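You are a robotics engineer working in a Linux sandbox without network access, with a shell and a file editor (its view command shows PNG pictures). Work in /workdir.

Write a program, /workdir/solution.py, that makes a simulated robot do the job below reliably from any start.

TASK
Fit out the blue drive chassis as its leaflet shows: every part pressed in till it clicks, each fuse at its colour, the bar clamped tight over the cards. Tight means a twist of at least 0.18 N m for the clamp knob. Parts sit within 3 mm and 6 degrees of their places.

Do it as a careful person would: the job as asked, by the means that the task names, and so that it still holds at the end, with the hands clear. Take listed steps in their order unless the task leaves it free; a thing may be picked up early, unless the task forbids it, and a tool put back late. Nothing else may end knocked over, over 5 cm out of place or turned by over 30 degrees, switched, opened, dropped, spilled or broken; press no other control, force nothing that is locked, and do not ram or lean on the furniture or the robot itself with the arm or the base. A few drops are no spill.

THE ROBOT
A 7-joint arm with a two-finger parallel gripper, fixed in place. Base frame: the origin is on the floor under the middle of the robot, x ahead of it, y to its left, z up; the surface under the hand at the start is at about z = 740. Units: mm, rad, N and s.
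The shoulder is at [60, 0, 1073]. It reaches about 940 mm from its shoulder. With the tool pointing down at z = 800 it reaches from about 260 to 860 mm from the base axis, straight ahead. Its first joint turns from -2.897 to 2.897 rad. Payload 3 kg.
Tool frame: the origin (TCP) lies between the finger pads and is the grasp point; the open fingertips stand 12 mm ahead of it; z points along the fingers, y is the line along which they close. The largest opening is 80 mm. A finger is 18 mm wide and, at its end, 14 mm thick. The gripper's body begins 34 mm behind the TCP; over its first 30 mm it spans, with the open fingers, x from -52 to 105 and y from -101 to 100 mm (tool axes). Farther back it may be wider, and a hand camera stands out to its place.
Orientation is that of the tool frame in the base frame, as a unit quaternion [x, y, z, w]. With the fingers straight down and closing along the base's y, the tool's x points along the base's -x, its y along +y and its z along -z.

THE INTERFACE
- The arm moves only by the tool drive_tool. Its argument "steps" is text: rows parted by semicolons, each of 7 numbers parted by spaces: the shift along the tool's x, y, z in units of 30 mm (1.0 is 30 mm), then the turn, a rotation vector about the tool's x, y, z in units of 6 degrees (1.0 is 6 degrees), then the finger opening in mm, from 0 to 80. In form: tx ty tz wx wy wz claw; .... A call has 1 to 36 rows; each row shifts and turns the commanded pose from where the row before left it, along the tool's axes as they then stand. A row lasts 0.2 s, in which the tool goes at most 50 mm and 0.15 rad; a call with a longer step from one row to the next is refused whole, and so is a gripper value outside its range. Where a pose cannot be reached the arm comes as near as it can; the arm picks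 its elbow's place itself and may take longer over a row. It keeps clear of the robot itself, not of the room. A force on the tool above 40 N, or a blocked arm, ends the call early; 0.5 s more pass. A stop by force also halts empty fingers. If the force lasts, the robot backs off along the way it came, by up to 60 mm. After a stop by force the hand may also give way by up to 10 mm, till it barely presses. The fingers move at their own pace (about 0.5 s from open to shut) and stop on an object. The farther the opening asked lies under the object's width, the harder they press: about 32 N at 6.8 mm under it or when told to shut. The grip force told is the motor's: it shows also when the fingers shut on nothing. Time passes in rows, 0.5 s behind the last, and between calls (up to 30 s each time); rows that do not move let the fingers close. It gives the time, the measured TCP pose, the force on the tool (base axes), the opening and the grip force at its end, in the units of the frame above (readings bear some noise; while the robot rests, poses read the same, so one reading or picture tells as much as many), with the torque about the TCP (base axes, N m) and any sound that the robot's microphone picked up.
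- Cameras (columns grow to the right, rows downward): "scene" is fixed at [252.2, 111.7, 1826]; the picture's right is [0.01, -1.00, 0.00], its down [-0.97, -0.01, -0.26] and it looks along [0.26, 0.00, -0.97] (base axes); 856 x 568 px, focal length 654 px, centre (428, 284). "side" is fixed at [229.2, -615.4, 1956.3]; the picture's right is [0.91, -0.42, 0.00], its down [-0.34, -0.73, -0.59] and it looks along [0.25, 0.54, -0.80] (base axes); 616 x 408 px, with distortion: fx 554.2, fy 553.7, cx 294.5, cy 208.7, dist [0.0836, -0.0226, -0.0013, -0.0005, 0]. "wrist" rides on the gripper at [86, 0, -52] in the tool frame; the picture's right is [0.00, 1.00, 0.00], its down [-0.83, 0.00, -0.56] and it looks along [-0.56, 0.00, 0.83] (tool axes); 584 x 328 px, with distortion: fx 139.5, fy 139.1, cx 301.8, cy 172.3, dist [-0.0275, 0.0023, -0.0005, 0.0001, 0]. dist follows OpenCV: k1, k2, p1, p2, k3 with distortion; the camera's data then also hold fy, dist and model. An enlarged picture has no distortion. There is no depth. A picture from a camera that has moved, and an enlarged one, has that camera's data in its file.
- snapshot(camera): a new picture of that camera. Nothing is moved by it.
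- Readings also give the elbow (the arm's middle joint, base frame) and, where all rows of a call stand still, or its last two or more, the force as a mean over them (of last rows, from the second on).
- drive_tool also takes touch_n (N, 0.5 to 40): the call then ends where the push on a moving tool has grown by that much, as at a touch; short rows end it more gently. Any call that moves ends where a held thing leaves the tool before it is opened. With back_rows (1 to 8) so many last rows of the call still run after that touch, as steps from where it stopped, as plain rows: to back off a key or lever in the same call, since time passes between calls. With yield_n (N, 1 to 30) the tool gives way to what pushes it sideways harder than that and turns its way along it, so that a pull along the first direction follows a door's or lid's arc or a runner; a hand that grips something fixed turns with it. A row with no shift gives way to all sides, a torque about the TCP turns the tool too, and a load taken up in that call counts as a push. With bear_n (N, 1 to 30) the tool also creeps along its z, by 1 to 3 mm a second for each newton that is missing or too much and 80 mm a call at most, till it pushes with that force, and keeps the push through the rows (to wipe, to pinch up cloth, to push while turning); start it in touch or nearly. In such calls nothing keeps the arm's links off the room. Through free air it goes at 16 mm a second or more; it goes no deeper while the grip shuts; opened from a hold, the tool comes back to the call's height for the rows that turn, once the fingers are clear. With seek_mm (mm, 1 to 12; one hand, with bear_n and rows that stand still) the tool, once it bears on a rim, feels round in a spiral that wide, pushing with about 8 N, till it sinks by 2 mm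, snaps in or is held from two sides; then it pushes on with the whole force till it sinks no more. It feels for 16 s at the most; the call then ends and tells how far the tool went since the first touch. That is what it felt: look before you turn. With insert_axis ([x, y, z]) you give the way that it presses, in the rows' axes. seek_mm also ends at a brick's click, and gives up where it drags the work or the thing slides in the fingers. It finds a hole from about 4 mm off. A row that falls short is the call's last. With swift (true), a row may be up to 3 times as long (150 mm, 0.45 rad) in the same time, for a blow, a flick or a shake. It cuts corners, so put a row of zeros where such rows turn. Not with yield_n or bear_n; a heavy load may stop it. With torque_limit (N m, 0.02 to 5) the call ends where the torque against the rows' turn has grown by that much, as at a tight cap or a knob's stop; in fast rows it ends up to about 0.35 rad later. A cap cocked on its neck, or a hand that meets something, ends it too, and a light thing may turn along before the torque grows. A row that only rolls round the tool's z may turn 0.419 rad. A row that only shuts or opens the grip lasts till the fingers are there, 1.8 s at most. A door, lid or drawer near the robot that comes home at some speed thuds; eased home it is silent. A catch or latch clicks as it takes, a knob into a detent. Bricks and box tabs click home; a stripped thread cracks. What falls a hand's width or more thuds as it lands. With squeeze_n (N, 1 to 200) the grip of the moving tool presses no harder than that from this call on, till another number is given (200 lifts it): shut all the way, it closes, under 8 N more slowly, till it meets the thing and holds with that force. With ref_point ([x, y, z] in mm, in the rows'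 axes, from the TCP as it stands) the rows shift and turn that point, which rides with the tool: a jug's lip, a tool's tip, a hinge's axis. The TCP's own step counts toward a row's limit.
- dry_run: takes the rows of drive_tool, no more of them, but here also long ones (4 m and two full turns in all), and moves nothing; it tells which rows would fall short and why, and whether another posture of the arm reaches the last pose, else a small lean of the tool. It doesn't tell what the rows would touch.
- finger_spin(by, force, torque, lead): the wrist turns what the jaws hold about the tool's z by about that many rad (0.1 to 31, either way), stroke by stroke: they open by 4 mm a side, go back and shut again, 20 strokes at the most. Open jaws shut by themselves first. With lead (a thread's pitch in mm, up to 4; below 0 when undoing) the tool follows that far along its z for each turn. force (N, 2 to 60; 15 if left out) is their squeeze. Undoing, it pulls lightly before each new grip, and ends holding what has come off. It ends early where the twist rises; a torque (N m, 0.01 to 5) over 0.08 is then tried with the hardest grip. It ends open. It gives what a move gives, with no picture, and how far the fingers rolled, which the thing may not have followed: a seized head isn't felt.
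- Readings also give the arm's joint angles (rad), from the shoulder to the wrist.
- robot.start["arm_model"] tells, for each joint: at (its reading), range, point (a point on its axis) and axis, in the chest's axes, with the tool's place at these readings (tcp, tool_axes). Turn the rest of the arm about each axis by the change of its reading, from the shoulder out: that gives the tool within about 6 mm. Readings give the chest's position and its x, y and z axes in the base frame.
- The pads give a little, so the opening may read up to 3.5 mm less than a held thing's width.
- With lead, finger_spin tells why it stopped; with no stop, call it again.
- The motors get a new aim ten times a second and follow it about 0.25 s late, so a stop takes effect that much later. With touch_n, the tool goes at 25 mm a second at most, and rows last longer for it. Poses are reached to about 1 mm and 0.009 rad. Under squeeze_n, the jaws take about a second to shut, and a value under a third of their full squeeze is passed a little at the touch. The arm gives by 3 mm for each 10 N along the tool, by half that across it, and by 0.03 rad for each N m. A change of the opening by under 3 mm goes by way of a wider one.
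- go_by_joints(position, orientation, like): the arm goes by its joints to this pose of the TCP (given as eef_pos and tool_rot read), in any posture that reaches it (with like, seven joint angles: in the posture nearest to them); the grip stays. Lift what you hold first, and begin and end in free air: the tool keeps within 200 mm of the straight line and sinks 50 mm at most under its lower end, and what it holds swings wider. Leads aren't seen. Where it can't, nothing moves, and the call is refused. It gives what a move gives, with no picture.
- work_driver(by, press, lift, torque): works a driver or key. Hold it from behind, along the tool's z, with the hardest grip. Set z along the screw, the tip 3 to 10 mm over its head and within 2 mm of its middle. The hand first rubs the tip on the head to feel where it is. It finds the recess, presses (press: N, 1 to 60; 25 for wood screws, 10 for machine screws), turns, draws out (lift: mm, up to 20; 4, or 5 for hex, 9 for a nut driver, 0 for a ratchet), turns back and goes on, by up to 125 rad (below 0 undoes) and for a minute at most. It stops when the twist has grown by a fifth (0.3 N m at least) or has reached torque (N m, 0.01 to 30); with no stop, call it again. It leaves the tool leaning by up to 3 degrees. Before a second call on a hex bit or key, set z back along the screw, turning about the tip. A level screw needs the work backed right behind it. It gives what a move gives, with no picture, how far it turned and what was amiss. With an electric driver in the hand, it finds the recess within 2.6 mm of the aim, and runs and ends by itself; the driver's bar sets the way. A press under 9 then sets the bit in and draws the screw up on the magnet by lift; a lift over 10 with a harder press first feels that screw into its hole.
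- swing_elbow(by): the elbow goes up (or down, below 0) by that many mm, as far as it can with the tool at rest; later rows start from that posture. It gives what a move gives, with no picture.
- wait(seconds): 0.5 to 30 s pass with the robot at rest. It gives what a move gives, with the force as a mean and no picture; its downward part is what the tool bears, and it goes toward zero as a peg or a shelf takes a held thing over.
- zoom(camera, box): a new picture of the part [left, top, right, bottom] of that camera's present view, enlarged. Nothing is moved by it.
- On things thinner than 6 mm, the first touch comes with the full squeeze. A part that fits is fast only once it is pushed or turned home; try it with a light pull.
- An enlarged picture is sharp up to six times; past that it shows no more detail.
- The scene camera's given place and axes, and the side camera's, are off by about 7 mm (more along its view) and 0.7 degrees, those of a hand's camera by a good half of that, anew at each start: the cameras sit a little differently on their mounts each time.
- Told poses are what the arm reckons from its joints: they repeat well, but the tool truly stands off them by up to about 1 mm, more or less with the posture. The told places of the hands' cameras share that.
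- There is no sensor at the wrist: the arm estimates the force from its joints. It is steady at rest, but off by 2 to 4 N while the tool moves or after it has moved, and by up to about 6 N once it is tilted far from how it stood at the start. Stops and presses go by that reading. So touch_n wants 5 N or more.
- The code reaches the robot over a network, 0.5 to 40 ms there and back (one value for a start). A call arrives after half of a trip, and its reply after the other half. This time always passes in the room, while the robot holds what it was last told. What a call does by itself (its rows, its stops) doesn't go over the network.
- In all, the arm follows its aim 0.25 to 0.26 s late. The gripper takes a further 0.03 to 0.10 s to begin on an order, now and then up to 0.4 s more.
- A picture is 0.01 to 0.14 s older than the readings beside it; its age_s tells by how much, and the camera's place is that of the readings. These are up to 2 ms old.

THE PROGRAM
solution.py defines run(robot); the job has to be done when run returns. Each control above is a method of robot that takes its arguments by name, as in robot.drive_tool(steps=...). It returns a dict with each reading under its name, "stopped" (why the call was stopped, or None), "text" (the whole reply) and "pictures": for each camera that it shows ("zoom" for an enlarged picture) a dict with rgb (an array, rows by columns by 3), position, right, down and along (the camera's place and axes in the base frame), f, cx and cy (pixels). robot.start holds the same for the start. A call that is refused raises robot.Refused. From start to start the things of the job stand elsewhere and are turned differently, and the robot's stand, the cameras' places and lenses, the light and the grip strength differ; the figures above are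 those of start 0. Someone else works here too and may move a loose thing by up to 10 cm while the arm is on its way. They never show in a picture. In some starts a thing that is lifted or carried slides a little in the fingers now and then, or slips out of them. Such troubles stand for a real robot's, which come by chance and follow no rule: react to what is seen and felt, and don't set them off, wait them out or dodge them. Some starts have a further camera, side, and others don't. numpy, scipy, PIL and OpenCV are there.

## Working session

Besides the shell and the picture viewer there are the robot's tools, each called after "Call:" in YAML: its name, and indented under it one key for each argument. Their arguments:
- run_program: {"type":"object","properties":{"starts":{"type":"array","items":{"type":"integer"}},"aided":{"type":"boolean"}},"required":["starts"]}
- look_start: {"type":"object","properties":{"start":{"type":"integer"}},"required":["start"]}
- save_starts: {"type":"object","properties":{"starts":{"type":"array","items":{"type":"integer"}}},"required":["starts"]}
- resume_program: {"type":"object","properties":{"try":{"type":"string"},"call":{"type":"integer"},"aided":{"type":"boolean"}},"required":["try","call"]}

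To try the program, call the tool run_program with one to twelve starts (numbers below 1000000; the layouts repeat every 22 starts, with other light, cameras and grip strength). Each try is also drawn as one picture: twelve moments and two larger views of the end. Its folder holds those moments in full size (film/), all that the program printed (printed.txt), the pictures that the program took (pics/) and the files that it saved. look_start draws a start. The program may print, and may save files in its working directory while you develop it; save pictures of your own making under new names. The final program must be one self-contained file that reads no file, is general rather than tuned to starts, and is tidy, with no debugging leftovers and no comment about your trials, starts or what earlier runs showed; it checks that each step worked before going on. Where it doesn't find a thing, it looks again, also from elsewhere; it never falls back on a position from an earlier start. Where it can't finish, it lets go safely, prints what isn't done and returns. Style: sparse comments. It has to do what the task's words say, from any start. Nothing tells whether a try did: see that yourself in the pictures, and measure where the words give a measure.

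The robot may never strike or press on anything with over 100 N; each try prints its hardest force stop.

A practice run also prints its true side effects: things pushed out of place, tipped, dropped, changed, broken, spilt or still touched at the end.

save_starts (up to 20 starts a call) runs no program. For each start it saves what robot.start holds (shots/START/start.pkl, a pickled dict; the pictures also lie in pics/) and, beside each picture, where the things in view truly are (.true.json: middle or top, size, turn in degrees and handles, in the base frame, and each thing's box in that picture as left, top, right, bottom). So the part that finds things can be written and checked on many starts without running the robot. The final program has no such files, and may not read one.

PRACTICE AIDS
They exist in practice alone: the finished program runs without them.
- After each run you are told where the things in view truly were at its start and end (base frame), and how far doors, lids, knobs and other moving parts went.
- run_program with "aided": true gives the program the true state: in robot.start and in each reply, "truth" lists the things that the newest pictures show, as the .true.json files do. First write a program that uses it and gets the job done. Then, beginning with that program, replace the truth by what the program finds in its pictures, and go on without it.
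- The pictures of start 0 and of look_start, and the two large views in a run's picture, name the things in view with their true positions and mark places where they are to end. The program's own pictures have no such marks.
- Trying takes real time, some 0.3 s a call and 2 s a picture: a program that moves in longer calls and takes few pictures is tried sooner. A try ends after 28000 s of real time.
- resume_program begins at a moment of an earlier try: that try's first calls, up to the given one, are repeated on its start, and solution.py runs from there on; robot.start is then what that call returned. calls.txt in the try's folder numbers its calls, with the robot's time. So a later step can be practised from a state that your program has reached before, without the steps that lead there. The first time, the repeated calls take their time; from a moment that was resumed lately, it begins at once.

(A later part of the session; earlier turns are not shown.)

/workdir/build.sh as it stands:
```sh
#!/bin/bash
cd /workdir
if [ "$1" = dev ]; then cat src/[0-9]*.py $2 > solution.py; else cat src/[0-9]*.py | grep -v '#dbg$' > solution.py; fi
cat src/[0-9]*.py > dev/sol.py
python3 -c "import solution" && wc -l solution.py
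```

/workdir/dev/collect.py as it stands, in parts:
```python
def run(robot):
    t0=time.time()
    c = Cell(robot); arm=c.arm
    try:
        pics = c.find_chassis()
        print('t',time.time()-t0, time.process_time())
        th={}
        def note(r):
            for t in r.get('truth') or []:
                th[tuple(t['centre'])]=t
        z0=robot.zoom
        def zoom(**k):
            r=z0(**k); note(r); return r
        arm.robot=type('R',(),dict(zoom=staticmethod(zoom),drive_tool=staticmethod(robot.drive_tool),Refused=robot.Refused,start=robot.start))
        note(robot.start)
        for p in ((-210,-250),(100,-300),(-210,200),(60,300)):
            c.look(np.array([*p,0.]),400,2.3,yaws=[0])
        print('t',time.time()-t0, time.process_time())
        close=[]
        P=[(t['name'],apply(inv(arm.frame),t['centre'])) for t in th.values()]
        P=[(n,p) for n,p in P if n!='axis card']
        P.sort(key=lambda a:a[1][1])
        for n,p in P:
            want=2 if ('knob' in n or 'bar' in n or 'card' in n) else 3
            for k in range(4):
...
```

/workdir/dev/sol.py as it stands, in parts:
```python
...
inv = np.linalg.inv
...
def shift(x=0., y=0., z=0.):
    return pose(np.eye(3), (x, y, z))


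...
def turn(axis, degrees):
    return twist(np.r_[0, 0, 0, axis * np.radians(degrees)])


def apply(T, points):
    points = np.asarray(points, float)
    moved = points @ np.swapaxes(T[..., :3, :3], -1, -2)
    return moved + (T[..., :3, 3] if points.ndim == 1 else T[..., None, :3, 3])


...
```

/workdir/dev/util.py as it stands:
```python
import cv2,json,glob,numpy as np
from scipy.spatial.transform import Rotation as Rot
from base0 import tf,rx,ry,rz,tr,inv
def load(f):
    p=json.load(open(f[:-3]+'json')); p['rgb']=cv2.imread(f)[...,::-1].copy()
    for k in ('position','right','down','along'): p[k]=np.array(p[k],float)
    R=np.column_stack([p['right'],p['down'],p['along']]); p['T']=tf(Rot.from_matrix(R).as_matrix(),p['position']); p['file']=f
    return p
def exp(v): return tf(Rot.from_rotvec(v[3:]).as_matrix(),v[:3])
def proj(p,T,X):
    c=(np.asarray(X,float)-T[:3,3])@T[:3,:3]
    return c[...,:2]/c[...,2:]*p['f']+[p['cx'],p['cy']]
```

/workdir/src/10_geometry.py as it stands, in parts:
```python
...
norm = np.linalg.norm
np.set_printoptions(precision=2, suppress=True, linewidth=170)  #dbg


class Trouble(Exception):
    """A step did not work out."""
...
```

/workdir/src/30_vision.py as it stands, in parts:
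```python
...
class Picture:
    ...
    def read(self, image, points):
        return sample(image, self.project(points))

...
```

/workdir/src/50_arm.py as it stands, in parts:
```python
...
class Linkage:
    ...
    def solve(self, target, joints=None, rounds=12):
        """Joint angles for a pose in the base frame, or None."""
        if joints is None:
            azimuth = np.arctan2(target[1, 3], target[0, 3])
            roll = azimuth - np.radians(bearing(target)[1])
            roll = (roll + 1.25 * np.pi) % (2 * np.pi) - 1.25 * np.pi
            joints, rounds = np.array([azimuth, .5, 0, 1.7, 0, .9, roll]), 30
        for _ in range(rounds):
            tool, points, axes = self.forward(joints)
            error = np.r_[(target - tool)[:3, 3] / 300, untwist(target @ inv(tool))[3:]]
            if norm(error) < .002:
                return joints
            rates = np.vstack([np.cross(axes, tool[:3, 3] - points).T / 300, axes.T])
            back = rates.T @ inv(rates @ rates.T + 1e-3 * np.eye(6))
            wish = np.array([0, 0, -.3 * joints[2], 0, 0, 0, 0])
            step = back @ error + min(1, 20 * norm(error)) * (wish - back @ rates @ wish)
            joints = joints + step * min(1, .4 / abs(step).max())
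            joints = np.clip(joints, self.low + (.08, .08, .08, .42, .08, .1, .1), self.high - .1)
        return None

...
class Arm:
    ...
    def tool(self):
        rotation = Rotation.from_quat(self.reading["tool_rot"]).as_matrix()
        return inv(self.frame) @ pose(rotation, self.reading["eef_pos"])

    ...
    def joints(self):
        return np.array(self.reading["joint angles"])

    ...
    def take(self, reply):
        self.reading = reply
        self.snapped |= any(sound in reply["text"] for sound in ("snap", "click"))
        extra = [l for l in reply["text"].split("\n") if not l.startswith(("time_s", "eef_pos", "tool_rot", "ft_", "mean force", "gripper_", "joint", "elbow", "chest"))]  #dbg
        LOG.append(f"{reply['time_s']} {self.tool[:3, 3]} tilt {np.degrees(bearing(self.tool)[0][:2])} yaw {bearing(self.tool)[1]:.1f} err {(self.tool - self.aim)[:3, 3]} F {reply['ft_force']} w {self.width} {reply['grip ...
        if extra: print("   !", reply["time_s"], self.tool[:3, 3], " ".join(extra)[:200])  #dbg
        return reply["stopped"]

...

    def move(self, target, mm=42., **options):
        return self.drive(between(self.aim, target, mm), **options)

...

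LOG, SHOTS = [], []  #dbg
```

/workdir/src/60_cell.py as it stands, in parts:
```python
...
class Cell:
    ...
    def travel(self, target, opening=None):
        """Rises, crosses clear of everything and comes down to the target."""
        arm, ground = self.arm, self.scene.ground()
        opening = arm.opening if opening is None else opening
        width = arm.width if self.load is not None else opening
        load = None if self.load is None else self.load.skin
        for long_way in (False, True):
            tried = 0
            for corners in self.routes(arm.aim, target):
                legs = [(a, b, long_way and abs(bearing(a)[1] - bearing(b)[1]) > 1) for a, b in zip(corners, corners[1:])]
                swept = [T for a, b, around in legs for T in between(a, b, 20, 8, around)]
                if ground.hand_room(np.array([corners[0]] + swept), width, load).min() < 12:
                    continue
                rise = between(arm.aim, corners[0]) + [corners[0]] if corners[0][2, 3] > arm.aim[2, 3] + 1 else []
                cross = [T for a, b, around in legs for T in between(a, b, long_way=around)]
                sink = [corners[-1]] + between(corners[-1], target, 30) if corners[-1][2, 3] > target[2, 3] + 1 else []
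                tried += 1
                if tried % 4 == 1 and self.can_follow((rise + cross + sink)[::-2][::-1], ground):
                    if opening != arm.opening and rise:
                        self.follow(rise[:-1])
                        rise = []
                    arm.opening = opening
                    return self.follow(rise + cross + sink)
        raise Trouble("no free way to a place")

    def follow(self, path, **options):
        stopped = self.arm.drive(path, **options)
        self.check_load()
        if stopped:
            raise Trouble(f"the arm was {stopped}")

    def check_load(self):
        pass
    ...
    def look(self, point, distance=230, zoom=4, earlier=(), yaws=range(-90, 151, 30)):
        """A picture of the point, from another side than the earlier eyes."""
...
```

```bash
cd /workdir; ls runs dev; cat dev/tile.py
```

```text
dev:
base0.py
ch.pkl
ch3.pkl
coarse.pkl
coarse.py
collect.py
lay.py
m_ch.py
m_ch2.py
m_ch3.py
m_hand.py
m_pad.py
m_parts.py
m_rib.py
meas.py
off.py
ortho.py
sfm.py
sol.py
tile.py
util.py
v005.pkl

runs:
003_start11
004_start11
005_start0
006_start0
007_start0
008_start0
009_start0
010_start0
010_start1
import cv2,glob,sys,numpy as np
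def tile(ims,cols,out):
    h=max(i.shape[0] for i in ims); w=max(i.shape[1] for i in ims); rows=-(-len(ims)//cols)
    O=np.zeros((rows*h,cols*w,3),np.uint8)
    for k,i in enumerate(ims): r,c=divmod(k,cols); O[r*h:r*h+i.shape[0],c*w:c*w+i.shape[1]]=i
    cv2.imwrite(out,O)
if __name__=='__main__':
    run,cols,scale=sys.argv[1],int(sys.argv[2]),float(sys.argv[3])
    f=sorted(glob.glob(f'/workdir/runs/{run}/pics/*zoom.png')); ims=[]
    for i in eval('list(['+','.join(sys.argv[4:])+'])'):
        im=cv2.resize(cv2.imread(f[i]),None,fx=scale,fy=scale,interpolation=cv2.INTER_AREA); cv2.putText(im,str(i),(3,14),0,.5,(255,0,255),1); ims.append(im)
    tile(ims,cols,'/workdir/pics/a.png')
```

View /workdir/start0/pics/000_scene.png

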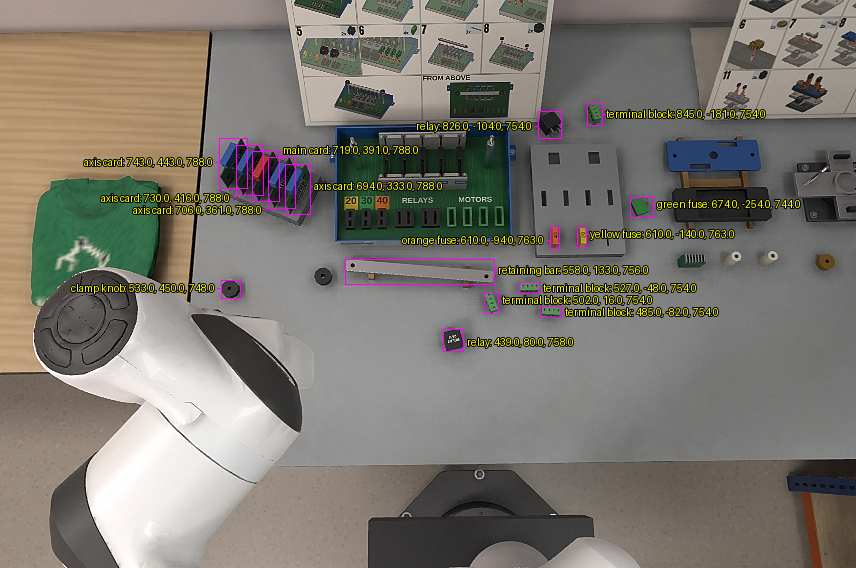

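```bash
cd /workdir && python3 dev/tile.py 010_start1 3 0.9 0,6,7,8,9,10,11,12,13,14,15,16; ls pics | head -50; cat dev/lay.py; cat shots/1/pics/*scene.true.json | head -c 2500
```

```text
a.png
b.png
c.png
f_bar.png
f_card.png
f_fuse.png
f_knob.png
f_rack.png
f_relay.png
f_tb.png
f_tray.png
g0.png
g1.png
g2.png
g3.png
g4.png
g5.png
m0.png
m1.png
m2.png
m3.png
m4.png
from coarse import *
from meas import tile
C=pickle.load(open('coarse.pkl','rb')); ims=[]
for k in range(22):
    d=pickle.load(open(f'../shots/{k}/start.pkl','rb')); x,y,yaw=C[k]; T=tr(x,y,740)@rz(yaw); s=2.2
    o=ortho(d['pictures']['scene'],T,-400,300,-600,480,s,5)[...,::-1].copy()
    o=(255*(o/255.)**.8).astype(np.uint8)
    th={}
    for f in glob.glob(f'../shots/{k}/pics/*.true.json'):
        for t in json.load(open(f))['things']: th[tuple(t['centre'])]=t
    for t in th.values():
        if 'card' in t['name'] or 'bar' in t['name']: continue
        q=inv(T)@[*t['centre'],1]; u=(int((480-q[1])/s),int((300-q[0])/s))
        cv2.circle(o,u,13,(0,0,255) if t['tilt']>5 else (255,255,255),1)
    cv2.putText(o,str(k),(4,300),0,.9,(255,0,255),2); ims.append(o)
tile(ims[:12],4,'../pics/a.png'); tile(ims[12:],4,'../pics/b.png')
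{"time_s": 0.0, "things": [{"name": "retaining bar", "centre": [596.0, -185.0, 756.0], "size": [248.0, 20.0, 8.0], "yaw": -132.0, "tilt": 0, "foot_top_z": [752.0, 760.0], "box": [394, 306, 515, 352]}, {"name": "main card", "centre": [845.0, -144.0, 788.0], "size": [12.0, 76.0, 84.0], "yaw": -113.0, "tilt": 2, "foot_top_z": [746.0, 830.0], "box": [527, 417, 538, 463]}, {"name": "axis card", "centre": [868.0, -92.0, 788.0], "size": [17.0, 76.0, 84.0], "yaw": -113.0, "tilt": 2, "foot_top_z": [746.0, 830.0], "box": [555, 416, 571, 462]}, {"name": "axis card", "centre": [820.0, -202.0, 788.0], "size": [17.0, 76.0, 84.0], "yaw": -113.0, "tilt": 2, "foot_top_z": [746.0, 830.0], "box": [492, 417, 505, 464]}, {"name": "axis card", "centre": [856.0, -119.0, 788.0], "size": [17.0, 76.0, 84.0], "yaw": -113.0, "tilt": 2, "foot_top_z": [746.0, 830.0], "box": [540, 416, 555, 462]}, {"name": "axis card", "centre": [832.0, -174.0, 788.0], "size": [17.0, 76.0, 84.0], "yaw": -113.0, "tilt": 2, "foot_top_z": [746.0, 830.0], "box": [508, 417, 521, 463]}, {"name": "yellow fuse", "centre": [518.0, -435.0, 746.0], "size": [9.0, 29.0, 32.0], "yaw": 44.0, "tilt": 70, "foot_top_z": [737.0, 756.0], "box": [316, 338, 333, 355]}, {"name": "green fuse", "centre": [393.0, -500.0, 763.0], "size": [9.0, 29.0, 32.0], "yaw": -139.0, "tilt": 0, "foot_top_z": [747.0, 779.0], "box": [261, 295, 274, 310]}, {"name": "orange fuse", "centre": [479.0, -212.0, 744.0], "size": [9.0, 29.0, 32.0], "yaw": 129.0, "tilt": 90, "foot_top_z": [740.0, 749.0], "box": [409, 273, 427, 292]}, {"name": "relay", "centre": [380.0, -340.0, 758.0], "size": [28.0, 28.0, 36.0], "yaw": 122.0, "tilt": 0, "foot_top_z": [740.0, 775.0], "box": [329, 253, 349, 274]}, {"name": "relay", "centre": [347.0, -448.0, 758.0], "size": [28.0, 28.0, 36.0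], "yaw": 54.0, "tilt": 0, "foot_top_z": [740.0, 775.0], "box": [274, 263, 293, 280]}, {"name": "terminal block", "centre": [438.0, -289.0, 754.0], "size": [13.0, 31.0, 28.0], "yaw": 56.0, "tilt": 0, "foot_top_z": [740.0, 768.0], "box": [370, 271, 379, 288]}, {"name": "terminal block", "centre": [493.0, -138.0, 754.0], "size": [13.0, 31.0, 28.0], "yaw": 44.0, "tilt": 0, "foot_top_z": [740.0, 768.0], "box": [448, 264, 459, 282]}, {"name": "terminal block", "centre": [307.0, -355.0, 754.0], "size": [13.0, 31.0, 28.0], "yaw": -59.0, "tilt": 0, "foot_top_z": [740.0, 768.0], "box": [317, 234, 327, 243]}, {"name": "terminal block", "centre": [291.0, -516.0, 754.0], "size": [13.0, 31.0, 28.0], "
```

View /workdir/pics/a.png

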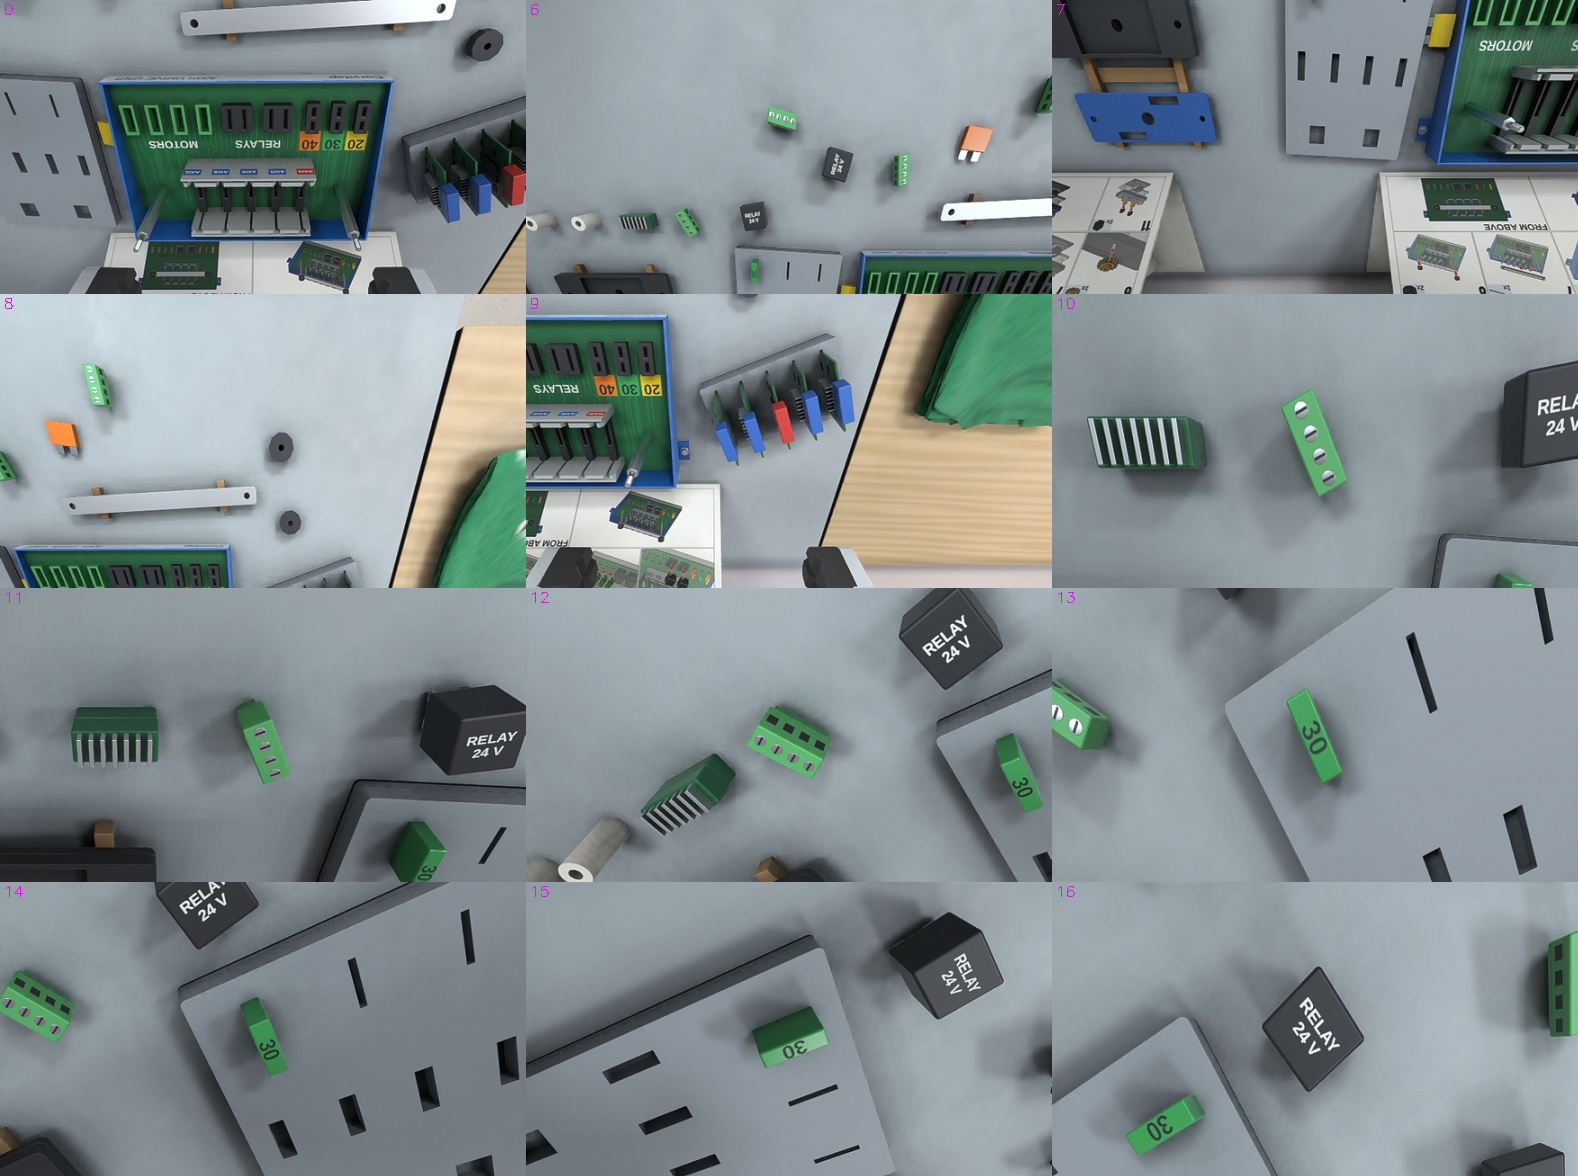

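```bash
cd /workdir/dev && cat coarse.py | head -40; python3 - <<'E'
import pickle,glob,json,numpy as np
from sol import *
C=pickle.load(open('coarse.pkl','rb'))
for k in range(22):
    x,y,yaw=C[k]; T=shift(x,y,740)@turn(Z,yaw if abs(yaw)>4 else yaw)
    th={}
    for f in glob.glob(f'../shots/{k}/pics/*.true.json'):
        for t in json.load(open(f))['things']: th[tuple(t['centre'])]=t
    s=[]
    for t in th.values():
        if 'card' in t['name'] or 'bar' in t['name'] or 'knob' in t['name']: continue
        q=apply(inv(T),t['centre'])
        if t['tilt']>3: s.append(f"{t['name'][:3] if 'fuse' not in t['name'] else 'fus'}({q[0]:.0f},{q[1]:.0f},{q[2]:.0f})t{t['tilt']}")
    print(k,round(x),round(y),round(yaw,1),len(th),' '.join(s))
E
```

```text
from util import *
import pickle
def project(p,X):
    R=np.column_stack([p['right'],p['down'],p['along']]); c=(X-p['position'])@R
    x=c[...,:2]/np.maximum(c[...,2:],1e-3); r2=np.minimum((x*x).sum(-1,keepdims=True),9)
    if p.get('dist') is not None: x=x*(1+p['dist'][0]*r2+p['dist'][1]*r2*r2)
    return x*[p['f'],p.get('fy',p['f'])]+[p['cx']-.5,p['cy']-.5]
def ortho(p,T,x0,x1,y0,y1,s,z=0):
    xs,ys=np.meshgrid(np.arange(x1,x0,-s),np.arange(y1,y0,-s),indexing='ij')
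    X=np.stack([xs,ys,0*xs+z],-1)@T[:3,:3].T+T[:3,3]
    u=project(p,X).astype(np.float32)
    return cv2.remap(p['rgb'],u[...,0],u[...,1],cv2.INTER_LINEAR)
def feats(o):
    r,g,b=np.moveaxis(o.astype(np.float32),-1,0); s=r+g+b+30
    return np.stack([np.clip((g-np.maximum(r,b))/s*8,0,1),np.clip((b-np.maximum(r,g))/s*8,0,1),np.clip((r-b)/s*4-.5,0,1)],-1)
def templ(yaw,s):
    n=int(190/s); xs,ys=np.meshgrid(-np.arange(-n,n+1)*s,-np.arange(-n,n+1)*s,indexing='ij')
    c,si=np.cos(np.radians(yaw)),np.sin(np.radians(yaw)); x=c*xs+si*ys; y=-si*xs+c*ys
    d=np.maximum(abs(x)-98,abs(y)-150); cage=(x>-5)&(x<85)&(abs(y)<78)
    lab=(abs(x+22)<10)&((abs(y-125)<12)|(abs(y-71)<12))
    g=np.where(d<-8,np.where(cage|lab|(abs(x+56)<17),0,1),np.where((d>4)&(d<25),-1,0))
    b=np.where(abs(d)<8,1.5,np.where(d<-15,-.3,0))
    return np.stack([g,b,lab*8.],-1).astype(np.float32)
def find(pics):
    s=5; F=[feats(ortho(p,np.eye(4),0,1100,-1000,1000,s,755)) for p in pics]; best=[]
    for f in F:
        for yaw in range(-180,180,4):
            t=templ(yaw,s); r=cv2.matchTemplate(f,t,cv2.TM_CCORR); _,v,_,(j,i)=cv2.minMaxLoc(r); n=len(t)//2
            best.append((v,1100-(i+n)*s,1000-(j+n)*s,yaw))
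    return max(best)
if __name__=='__main__':
    out={}
    for k in range(22):
        d=pickle.load(open(f'../shots/{k}/start.pkl','rb'))
        r=[find([p]) for p in d['pictures'].values()]
        v,x,y,yaw=max(r); out[k]=(x,y,yaw)
        print(k,[tuple(int(a) for a in b) for b in r],'az',round(np.degrees(np.arctan2(y,x))),'r',round(np.hypot(x,y)),d['eef_pos'])
    pickle.dump(out,open('coarse.pkl','wb'))
0 715 125 4 16 fus(-67,-375,4)t90 rel(95,-236,14)t90
1 670 -330 -44 16 fus(-36,-181,6)t70 fus(-219,-48,4)t90
2 695 285 0 16 fus(-178,-371,4)t90
3 710 80 0 16 fus(-78,-374,4)t90 fus(-62,-174,4)t90
4 700 120 0 16 fus(-150,-155,4)t90 ter(42,-165,15)t90
5 730 275 0 16 fus(-249,-179,4)t90 fus(-87,-172,4)t90
6 705 70 0 16 fus(-23,-385,4)t90
7 710 80 0 16 fus(-69,-179,4)t90
8 655 -330 -44 16 fus(-73,-385,4)t90
9 380 690 44 16 fus(-201,-339,4)t90
10 690 160 0 16 fus(-153,-198,4)t90
11 710 170 4 16 fus(-126,-152,4)t90
12 695 180 0 16 fus(-134,-253,4)t90 fus(-176,-306,4)t90 fus(-136,-198,4)t90 ter(82,-182,12)t42
13 485 600 48 16 ter(52,-377,6)t90
14 705 70 0 16 fus(-182,-394,4)t90 fus(-219,-165,4)t90 rel(27,-168,20)t21
15 590 -395 -44 16 fus(-149,-401,4)t90
16 685 100 0 16 fus(-107,-365,4)t90 rel(138,-330,14)t90 ter(110,-371,6)t90
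17 700 70 0 16 fus(-147,-387,4)t90 rel(143,-298,14)t90
18 490 590 48 16 ter(-118,-368,6)t90
19 705 290 0 16 fus(-194,-405,4)t90 fus(-76,-184,4)t90
20 710 80 0 16 fus(-170,-275,4)t90 fus(-100,-173,4)t90 rel(18,-177,22)t9 ter(45,-378,6)t90
21 710 30 0 16 fus(-113,-367,4)t90 fus(-124,-167,4)t90
```

```bash
cd /workdir && python3 - <<'E'
import re
s=open('src/50_arm.py').read()
s=s.replace("""            wish = np.array([0, 0, -.3 * joints[2], 0, 0, 0, 0])
            step = back @ error + min(1, 20 * norm(error)) * (wish - back @ rates @ wish)
""","""            wish = np.array([0, 0, -centring * joints[2], 0, 0, 0, 0])
            step = back @ error + min(1, 20 * norm(error)) * (wish - back @ rates @ wish)
""")
s=s.replace('''        """Joint angles for a pose in the base frame, or None."""
        if joints is None:''','''        """Joint angles for a pose in the base frame, or None; with no joints given, elbow up."""
        centring = .3 if joints is None else 0
        if joints is None:''')
s=s.replace('''    def move(self, target''','''    def resync(self):
        """In free air, draws the reckoned command towards the measured place."""
        self.aim = shift(*.35 * (self.tool - self.aim)[:3, 3]) @ self.aim

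    def raise_elbow(self):
        try:
            self.take(self.robot.swing_elbow(by=150))
        except self.robot.Refused:
            pass

    def move(self, target''')
open('src/50_arm.py','w').write(s)
s=open('src/60_cell.py').read()
s=s.replace('''            raise Trouble(f"the arm was {stopped}")
''','''            raise Trouble(f"the arm was {stopped}")
        self.arm.resync()
''')
s=s.replace('''        load = None if self.load is None else self.load.skin
''','''        load = None if self.load is None else self.load.skin
        if abs(arm.joints[2]) > .35 and arm.aim[2, 3] > 90:
            arm.raise_elbow()
''')
open('src/60_cell.py','w').write(s)
s=open('dev/collect.py').read()
s=s.replace("""for p in ((-210,-250),(100,-300),(-210,200),(60,300)):
            c.look(np.array([*p,0.]),400,2.3,yaws=[0])""","""for p in ((-240,220),(-240,-40),(-240,-300),(-60,-380),(110,-360),(80,-170),(-60,-170),(-60,200),(90,250)):
            c.look(np.array([*p,0.]),390,2.4,yaws=[0])""")
s=s.replace("drive_tool=staticmethod(robot.drive_tool),","drive_tool=staticmethod(robot.drive_tool),swing_elbow=staticmethod(robot.swing_elbow),")
s=s.replace("        print('t',time.time()-t0, time.process_time())\n","")
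open('dev/collect.py','w').write(s)
s=open('src/60_cell.py').read()
s=re.sub(r'( +)print\((.*)\)  #dbg',r'\1note(\2)  #dbg',s)
open('src/60_cell.py','w').write(s)
s=open('src/50_arm.py').read()
s=s.replace('''        if extra: print("   !", reply["time_s"], self.tool[:3, 3], " ".join(extra)[:200])  #dbg\n''','')
s=s.replace("LOG, SHOTS = [], []  #dbg\n","")
open('src/50_arm.py','w').write(s)
s=open('src/10_geometry.py').read()
s=s.replace("linewidth=170)  #dbg\n","linewidth=170)  #dbg\nLOG, SHOTS = [], []  #dbg\ndef note(*a): LOG.append('# ' + ' '.join(str(round(x, 2) if isinstance(x, (float, np.floating)) else x) for x in a))  #dbg\n")
open('src/10_geometry.py','w').write(s)
s=open('dev/collect.py').read()
s=s.replace("def note(r)","def keep(r)").replace("note(r);","keep(r);").replace("note(robot.start)","keep(robot.start)")
open('dev/collect.py','w').write(s)
E
./build.sh dev dev/collect.py
```

```text
1009 solution.py
```

Call:
run_program:
  starts: [12,20]
  aided: true

```text
start 12: the program ran to its end; ended at 105 s after 93 calls; force stops 0; side effects: none; picture: runs/011_start12/film.png
truly, at the start (base frame, mm): retaining bar middle [521.0, 209.0, 756.0], turned -99.0 degrees; main card middle [732.0, 463.0, 788.0], turned -85.0 degrees; axis card middle [727.0, 520.0, 788.0], turned -85.0 degrees; axis card middle [737.0, 400.0, 788.0], turned -85.0 degrees; axis card middle [729.0, 490.0, 788.0], turned -85.0 degrees; axis card middle [734.0, 430.0, 788.0], turned -85.0 degrees; yellow fuse middle [561.0, -73.0, 744.0], turned -168.0 degrees; green fuse middle [519.0, -126.0, 744.0], turned 163.0 degrees; orange fuse middle [559.0, -18.0, 744.0], turned -179.0 degrees; relay middle [857.0, -99.0, 758.0], turned -89.0 degrees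; relay middle [800.0, -194.0, 758.0], turned 111.0 degrees; terminal block middle [424.0, 75.0, 754.0], turned -29.0 degrees; terminal block middle [777.0, -2.0, 752.0], turned 90.0 degrees; terminal block middle [654.0, -207.0, 754.0], turned -144.0 degrees; terminal block middle [490.0, 22.0, 754.0], turned 44.0 degrees; clamp knob middle [538.0, 461.0, 748.0], turned -169.0 degrees
truly, at the end (base frame, mm): retaining bar middle [521.0, 209.0, 756.0], turned -99.0 degrees; main card middle [732.0, 463.0, 788.0], turned -85.0 degrees; axis card middle [727.0, 520.0, 788.0], turned -85.0 degrees; axis card middle [737.0, 400.0, 788.0], turned -85.0 degrees; axis card middle [729.0, 490.0, 788.0], turned -85.0 degrees; axis card middle [734.0, 430.0, 788.0], turned -85.0 degrees; yellow fuse middle [561.0, -73.0, 744.0], turned -168.0 degrees; green fuse middle [519.0, -126.0, 744.0], turned 163.0 degrees; orange fuse middle [559.0, -18.0, 744.0], turned -179.0 degrees; relay middle [857.0, -99.0, 758.0], turned -89.0 degrees; relay middle [800.0, -194.0, 758.0], turned 111.0 degrees; terminal block middle [424.0, 75.0, 754.0], turned -29.0 degrees; terminal block middle [777.0, -2.0, 752.0], turned 90.0 degrees; terminal block middle [654.0, -207.0, 754.0], turned -144.0 degrees; terminal block middle [490.0, 22.0, 754.0], turned 44.0 degrees; clamp knob middle [538.0, 461.0, 748.0], turned -169.0 degrees
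t 110.80108094215393 5.228219621 29

start 20: the program ran to its end; ended at 116 s after 95 calls; force stops 0; side effects: none; picture: runs/011_start20/film.png
truly, at the start (base frame, mm): retaining bar middle [561.0, 78.0, 756.0], turned -86.0 degrees; main card middle [618.0, 321.0, 788.0], turned -74.0 degrees; axis card middle [602.0, 376.0, 788.0], turned -74.0 degrees; axis card middle [636.0, 261.0, 788.0], turned -74.0 degrees; axis card middle [610.0, 347.0, 788.0], turned -74.0 degrees; axis card middle [627.0, 290.0, 788.0], turned -74.0 degrees; yellow fuse middle [540.0, -195.0, 744.0], turned 22.0 degrees; green fuse middle [610.0, -236.0, 763.0], turned -90.0 degrees; orange fuse middle [610.0, -93.0, 744.0], turned -170.0 degrees; relay middle [728.0, -97.0, 762.0], turned -49.0 degrees; relay middle [582.0, -296.0, 758.0], turned -151.0 degrees; terminal block middle [469.0, -194.0, 754.0], turned 88.0 degrees; terminal block middle [869.0, -198.0, 754.0], turned -50.0 degrees; terminal block middle [755.0, -298.0, 746.0], turned 116.0 degrees; terminal block middle [698.0, -297.0, 754.0], turned 174.0 degrees; clamp knob middle [755.0, 296.0, 748.0], turned 146.0 degrees
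truly, at the end (base frame, mm): retaining bar middle [561.0, 78.0, 756.0], turned -86.0 degrees; main card middle [618.0, 321.0, 788.0], turned -74.0 degrees; axis card middle [602.0, 376.0, 788.0], turned -74.0 degrees; axis card middle [636.0, 261.0, 788.0], turned -74.0 degrees; axis card middle [610.0, 347.0, 788.0], turned -74.0 degrees; axis card middle [627.0, 290.0, 788.0], turned -74.0 degrees; yellow fuse middle [540.0, -195.0, 744.0], turned 22.0 degrees; green fuse middle [610.0, -236.0, 763.0], turned -90.0 degrees; orange fuse middle [610.0, -93.0, 744.0], turned -170.0 degrees; relay middle [728.0, -97.0, 762.0], turned -49.0 degrees; relay middle [582.0, -296.0, 758.0], turned -151.0 degrees; terminal block middle [469.0, -194.0, 754.0], turned 88.0 degrees; terminal block middle [869.0, -198.0, 754.0], turned -50.0 degrees; terminal block middle [755.0, -298.0, 746.0], turned 116.0 degrees; terminal block middle [698.0, -297.0, 754.0], turned 174.0 degrees; clamp knob middle [755.0, 296.0, 748.0], turned 146.0 degrees
t 119.49556946754456 5.576843323 27
```

```bash
cd /workdir && grep -n -i -B1 -A1 "elbow\|swing" runs/011_start12/calls.txt | cut -c1-150 | head -20; awk '{print}' runs/011_start12/log.txt | grep -v '^#' | sed -E 's/F \[[^]]*\] //' | cut -c1-230 | sed -n '8,45p'; python3 dev/tile.py 011_start12 3 0.9 '*range(6,15)'
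```

```text
2-2 4.0 s zoom
3:3 5.3 s swing_elbow
4-4 8.4 s drive_tool
5-5 8.4 s zoom
6:6 9.4 s swing_elbow
7-7 13.1 s drive_tool
8-8 13.1 s zoom
9:9 14.1 s swing_elbow
10-10 15.6 s drive_tool
--
55-55 61.7 s zoom
56:56 62.9 s swing_elbow
57-57 64.7 s drive_tool
--
68-68 76.5 s zoom
69:69 77.6 s swing_elbow
70-70 80.6 s drive_tool
17.3 [-52.81  58.16 181.29] tilt [-25.2    0.15] yaw -0.2 err [ 0.49 -0.56 -0.15] w 80.0 0.1 q [0.407, 0.557, 0.079, 1.658, -0.461, 1.185, 0.714] 
20.7 [-68.71  79.02 197.02] tilt [-0.12 -0.01] yaw -70.2 err [0.49 0.08 0.02] w 80.0 0.0 q [0.387, 0.401, 0.026, 1.878, -0.012, 0.864, 1.644] 
23.5 [-139.5   221.85  337.14] tilt [-0.24  0.03] yaw 0.1 err [0.19 0.62 0.38] w 80.0 0.0 q [0.431, 0.297, 0.262, 1.667, -0.084, 1.19, 0.71] 
25.5 [-139.99  -39.45  337.42] tilt [-0.01 -0.09] yaw 0.0 err [-0.31 -0.68  0.66] w 80.0 0.0 q [0.176, -0.072, 0.08, 2.136, 0.009, 1.075, 0.25] 
27.4 [-140.28 -298.95  337.3 ] tilt [-0.01  0.03] yaw 0.1 err [-0.6  -0.18  0.54] w 80.0 0.0 q [-0.052, -0.077, -0.187, 2.142, -0.014, 1.075, -0.234] 
28.9 [  39.27 -378.19  337.59] tilt [-0.13  0.14] yaw 0.0 err [-1.05  0.58  0.83] w 80.0 0.1 q [-0.15, 0.567, -0.195, 1.253, 0.108, 1.333, -0.344] 
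29.9 [  74.69 -359.2   318.83] tilt [-0.24  0.03] yaw -0.1 err [-1.49 -0.42  0.92] w 80.0 0.0 q [-0.14, 0.702, -0.18, 1.08, 0.115, 1.368, -0.3] 
31.4 [  45.85 -169.45  317.02] tilt [-0.36 -0.09] yaw -0.1 err [-0.33 -0.67 -0.89] w 80.0 0.0 q [0.106, 0.473, -0.126, 1.447, 0.056, 1.223, -0.024] 
32.1 [  40.16 -168.69  336.52] tilt [-0.24  0.03] yaw 0.0 err [-0.15  0.08 -0.24] w 80.0 0.1 q [0.106, 0.443, -0.124, 1.443, 0.056, 1.258, -0.024] 
34.3 [-56.71 115.75 318.44] tilt [-0.36 -0.09] yaw -0.1 err [ 1.81 -0.26  0.52] w 80.0 0.1 q [0.431, 0.346, 0.03, 1.63, -0.014, 1.166, 0.464] 
35.4 [ -7.27 145.06 273.55] tilt [-0.24  0.14] yaw 0.0 err [-0.02  0.04 -0.53] w 80.0 0.0 q [0.473, 0.576, -0.014, 1.389, 0.007, 1.178, 0.457] 
38.6 [  39.29 -380.82  191.3 ] tilt [-0.01  0.03] yaw 0.1 err [-0.64 -0.51  0.19] w 80.0 0.1 q [-0.169, 0.674, -0.157, 1.456, 0.117, 1.021, -0.358] 
40.1 [ -78.34 -442.58  154.29] tilt [-0.13 -0.09] yaw 0.0 err [-1.77  0.36  0.15] w 80.0 0.2 q [-0.262, 0.473, -0.19, 1.904, 0.124, 0.773, -0.522] 
41.4 [ -42.3  -315.64  154.39] tilt [-0.05 -0.11] yaw -30.5 err [-0.58 -0.31  0.25] w 80.0 0.1 q [-0.007, 0.456, -0.234, 1.937, 0.15, 0.763, 0.204] 
42.9 [ 116.23 -361.08  183.12] tilt [0.01 0.11] yaw -30.3 err [-0.45 -0.25 -0.77] w 80.0 0.1 q [-0.14, 1.0, -0.195, 0.908, 0.175, 1.248, 0.225] 
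46.0 [ 133.72 -363.91  182.91] tilt [-0.19  0.13] yaw 60.1 err [ 0.2   0.26 -0.97] w 80.0 0.0 q [-0.244, 1.204, 0.021, 0.527, -0.023, 1.41, -1.285] 
47.9 [   0.88 -375.06  137.6 ] tilt [ 2.92 -9.82] yaw 57.7 err [-0.61  0.07  0.02] w 80.0 0.1 q [-0.361, 0.574, 0.052, 1.819, 0.133, 0.607, -1.431] 
49.7 [-139.01 -223.7   180.83] tilt [-0.33 -0.09] yaw 59.9 err [ 0.31  0.9  -0.15] w 80.0 0.2 q [-0.157, 0.12, 0.061, 2.349, -0.017, 0.67, -1.131] 
51.0 [-255.85 -286.16  144.83] tilt [-0.11 -0.23] yaw 60.0 err [-0.01  1.07  0.81] w 80.0 0.1 q [-0.251, -0.047, -0.028, 2.702, -0.002, 0.482, -1.326] 
52.4 [-146.97 -350.27  143.82] tilt [-0.18  0.13] yaw 59.9 err [ 0.38 -0.4  -0.2 ] w 80.0 0.1 q [-0.286, 0.248, -0.051, 2.288, 0.019, 0.609, -1.398] 
54.1 [  84.74 -295.98  158.19] tilt [-0.21  0.11] yaw 90.1 err [ 0.18 -0.29  0.39] w 80.0 0.0 q [-0.22, 0.805, 0.08, 1.311, -0.07, 1.03, -1.702] 
61.7 [  99.72 -310.85  183.51] tilt [-0.13 -0.13] yaw -90.3 err [ 0.34 -0.49 -0.14] w 80.0 0.1 q [0.052, 0.874, -0.363, 1.171, 0.304, 1.145, 1.257] 
62.9 [  99.02 -309.95  183.01] tilt [-0.13  0.03] yaw -90.1 err [-0.48  0.58 -0.59] w 80.0 0.1 q [-0.094, 0.843, -0.129, 1.182, 0.106, 1.122, 1.344] out of reach, approached as far as the arm can: row 1
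64.7 [  75.95 -343.36  158.3 ] tilt [ 3.62 -5.98] yaw -57.9 err [-0.22 -0.26 -0.26] w 80.0 0.2 q [-0.248, 0.752, 0.005, 1.422, 0.112, 0.885, 0.693] 
66.3 [ -95.5  -321.68  180.53] tilt [-0.   -0.44] yaw -60.0 err [-0.4   0.17 -0.32] w 80.0 0.0 q [-0.195, 0.271, -0.066, 2.133, 0.033, 0.733, 0.761] 
67.9 [-197.06 -288.67  144.1 ] tilt [-0.19 -0.19] yaw -30.0 err [0.06 0.99 0.22] w 80.0 0.0 q [-0.23, 0.093, -0.017, 2.517, 0.002, 0.529, 0.272] 
71.0 [-105.47 -296.35  143.48] tilt [0.07 0.14] yaw 60.0 err [-0.22  0.6  -0.4 ] w 80.0 0.0 q [-0.377, 0.311, 0.154, 2.196, -0.073, 0.644, -1.222] 
73.3 [ -97.91 -117.58  180.48] tilt [0.07 0.14] yaw 59.8 err [ 1.21 -0.9  -0.25] w 80.0 0.1 q [-0.159, 0.232, 0.262, 2.197, -0.086, 0.723, -0.887] 
76.5 [  33.22 -102.01  188.88] tilt [-0.11  0.28] yaw 119.7 err [1.01 0.29 0.29] w 80.0 0.1 q [-0.232, 0.606, 0.405, 1.627, -0.272, 0.97, -1.827] 
77.6 [  32.82 -101.91  188.28] tilt [-0.01  0.23] yaw 119.7 err [ 0.26  0.29 -0.41] w 80.0 0.1 q [0.0, 0.569, 0.126, 1.635, -0.08, 0.946, -1.939] out of reach, approached as far as the arm can: row 1
80.6 [  18.24 -132.07  150.75] tilt [ 0.15 -0.14] yaw 29.5 err [ 0.44  0.29 -0.87] w 80.0 0.1 q [0.182, 0.572, -0.134, 1.74, 0.103, 0.833, -0.52] 
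83.0 [   4.22 -199.24  151.61] tilt [-0.13  0.03] yaw 90.0 err [-0.52 -0.68 -0.01] w 80.0 0.0 q [-0.045, 0.527, 0.007, 1.806, -0.005, 0.806, -1.607] 
85.1 [-211.61  -65.04  191.11] tilt [-0.13 -0.13] yaw 89.7 err [-0.05  0.48  0.44] w 80.0 0.1 q [0.117, -0.063, 0.127, 2.552, 0.012, 0.649, -1.333] 
87.3 [-268.91 -107.41  154.14] tilt [-0.02  0.06] yaw 29.7 err [0.24 0.4  0.43] w 80.0 0.1 q [0.028, -0.138, 0.154, 2.772, 0.045, 0.506, -0.38] 
89.2 [-206.11 -215.13  154.15] tilt [-0.16  0.14] yaw 30.0 err [0.41 1.16 0.44] w 80.0 0.1 q [-0.099, 0.016, 0.007, 2.583, 0.0, 0.543, -0.618] 
91.7 [-207.82  -68.98  178.72] tilt [0.01 0.11] yaw -30.0 err [ 0.74  1.34 -0.75] w 80.0 0.1 q [0.054, -0.026, 0.18, 2.548, 0.012, 0.62, 0.747] 
93.8 [-101.69   -9.08  221.44] tilt [0.01 0.11] yaw -30.2 err [ 0.54 -1.51 -0.78] w 80.0 0.1 q [0.098, 0.202, 0.201, 2.11, -0.051, 0.834, 0.853] 
95.3 [-252.51   -8.09  180.41] tilt [-0.02 -0.  ] yaw -30.2 err [ 0.4  -0.52 -0.03] w 80.0 0.0 q [0.148, -0.094, 0.253, 2.623, 0.044, 0.609, 0.888] 
```

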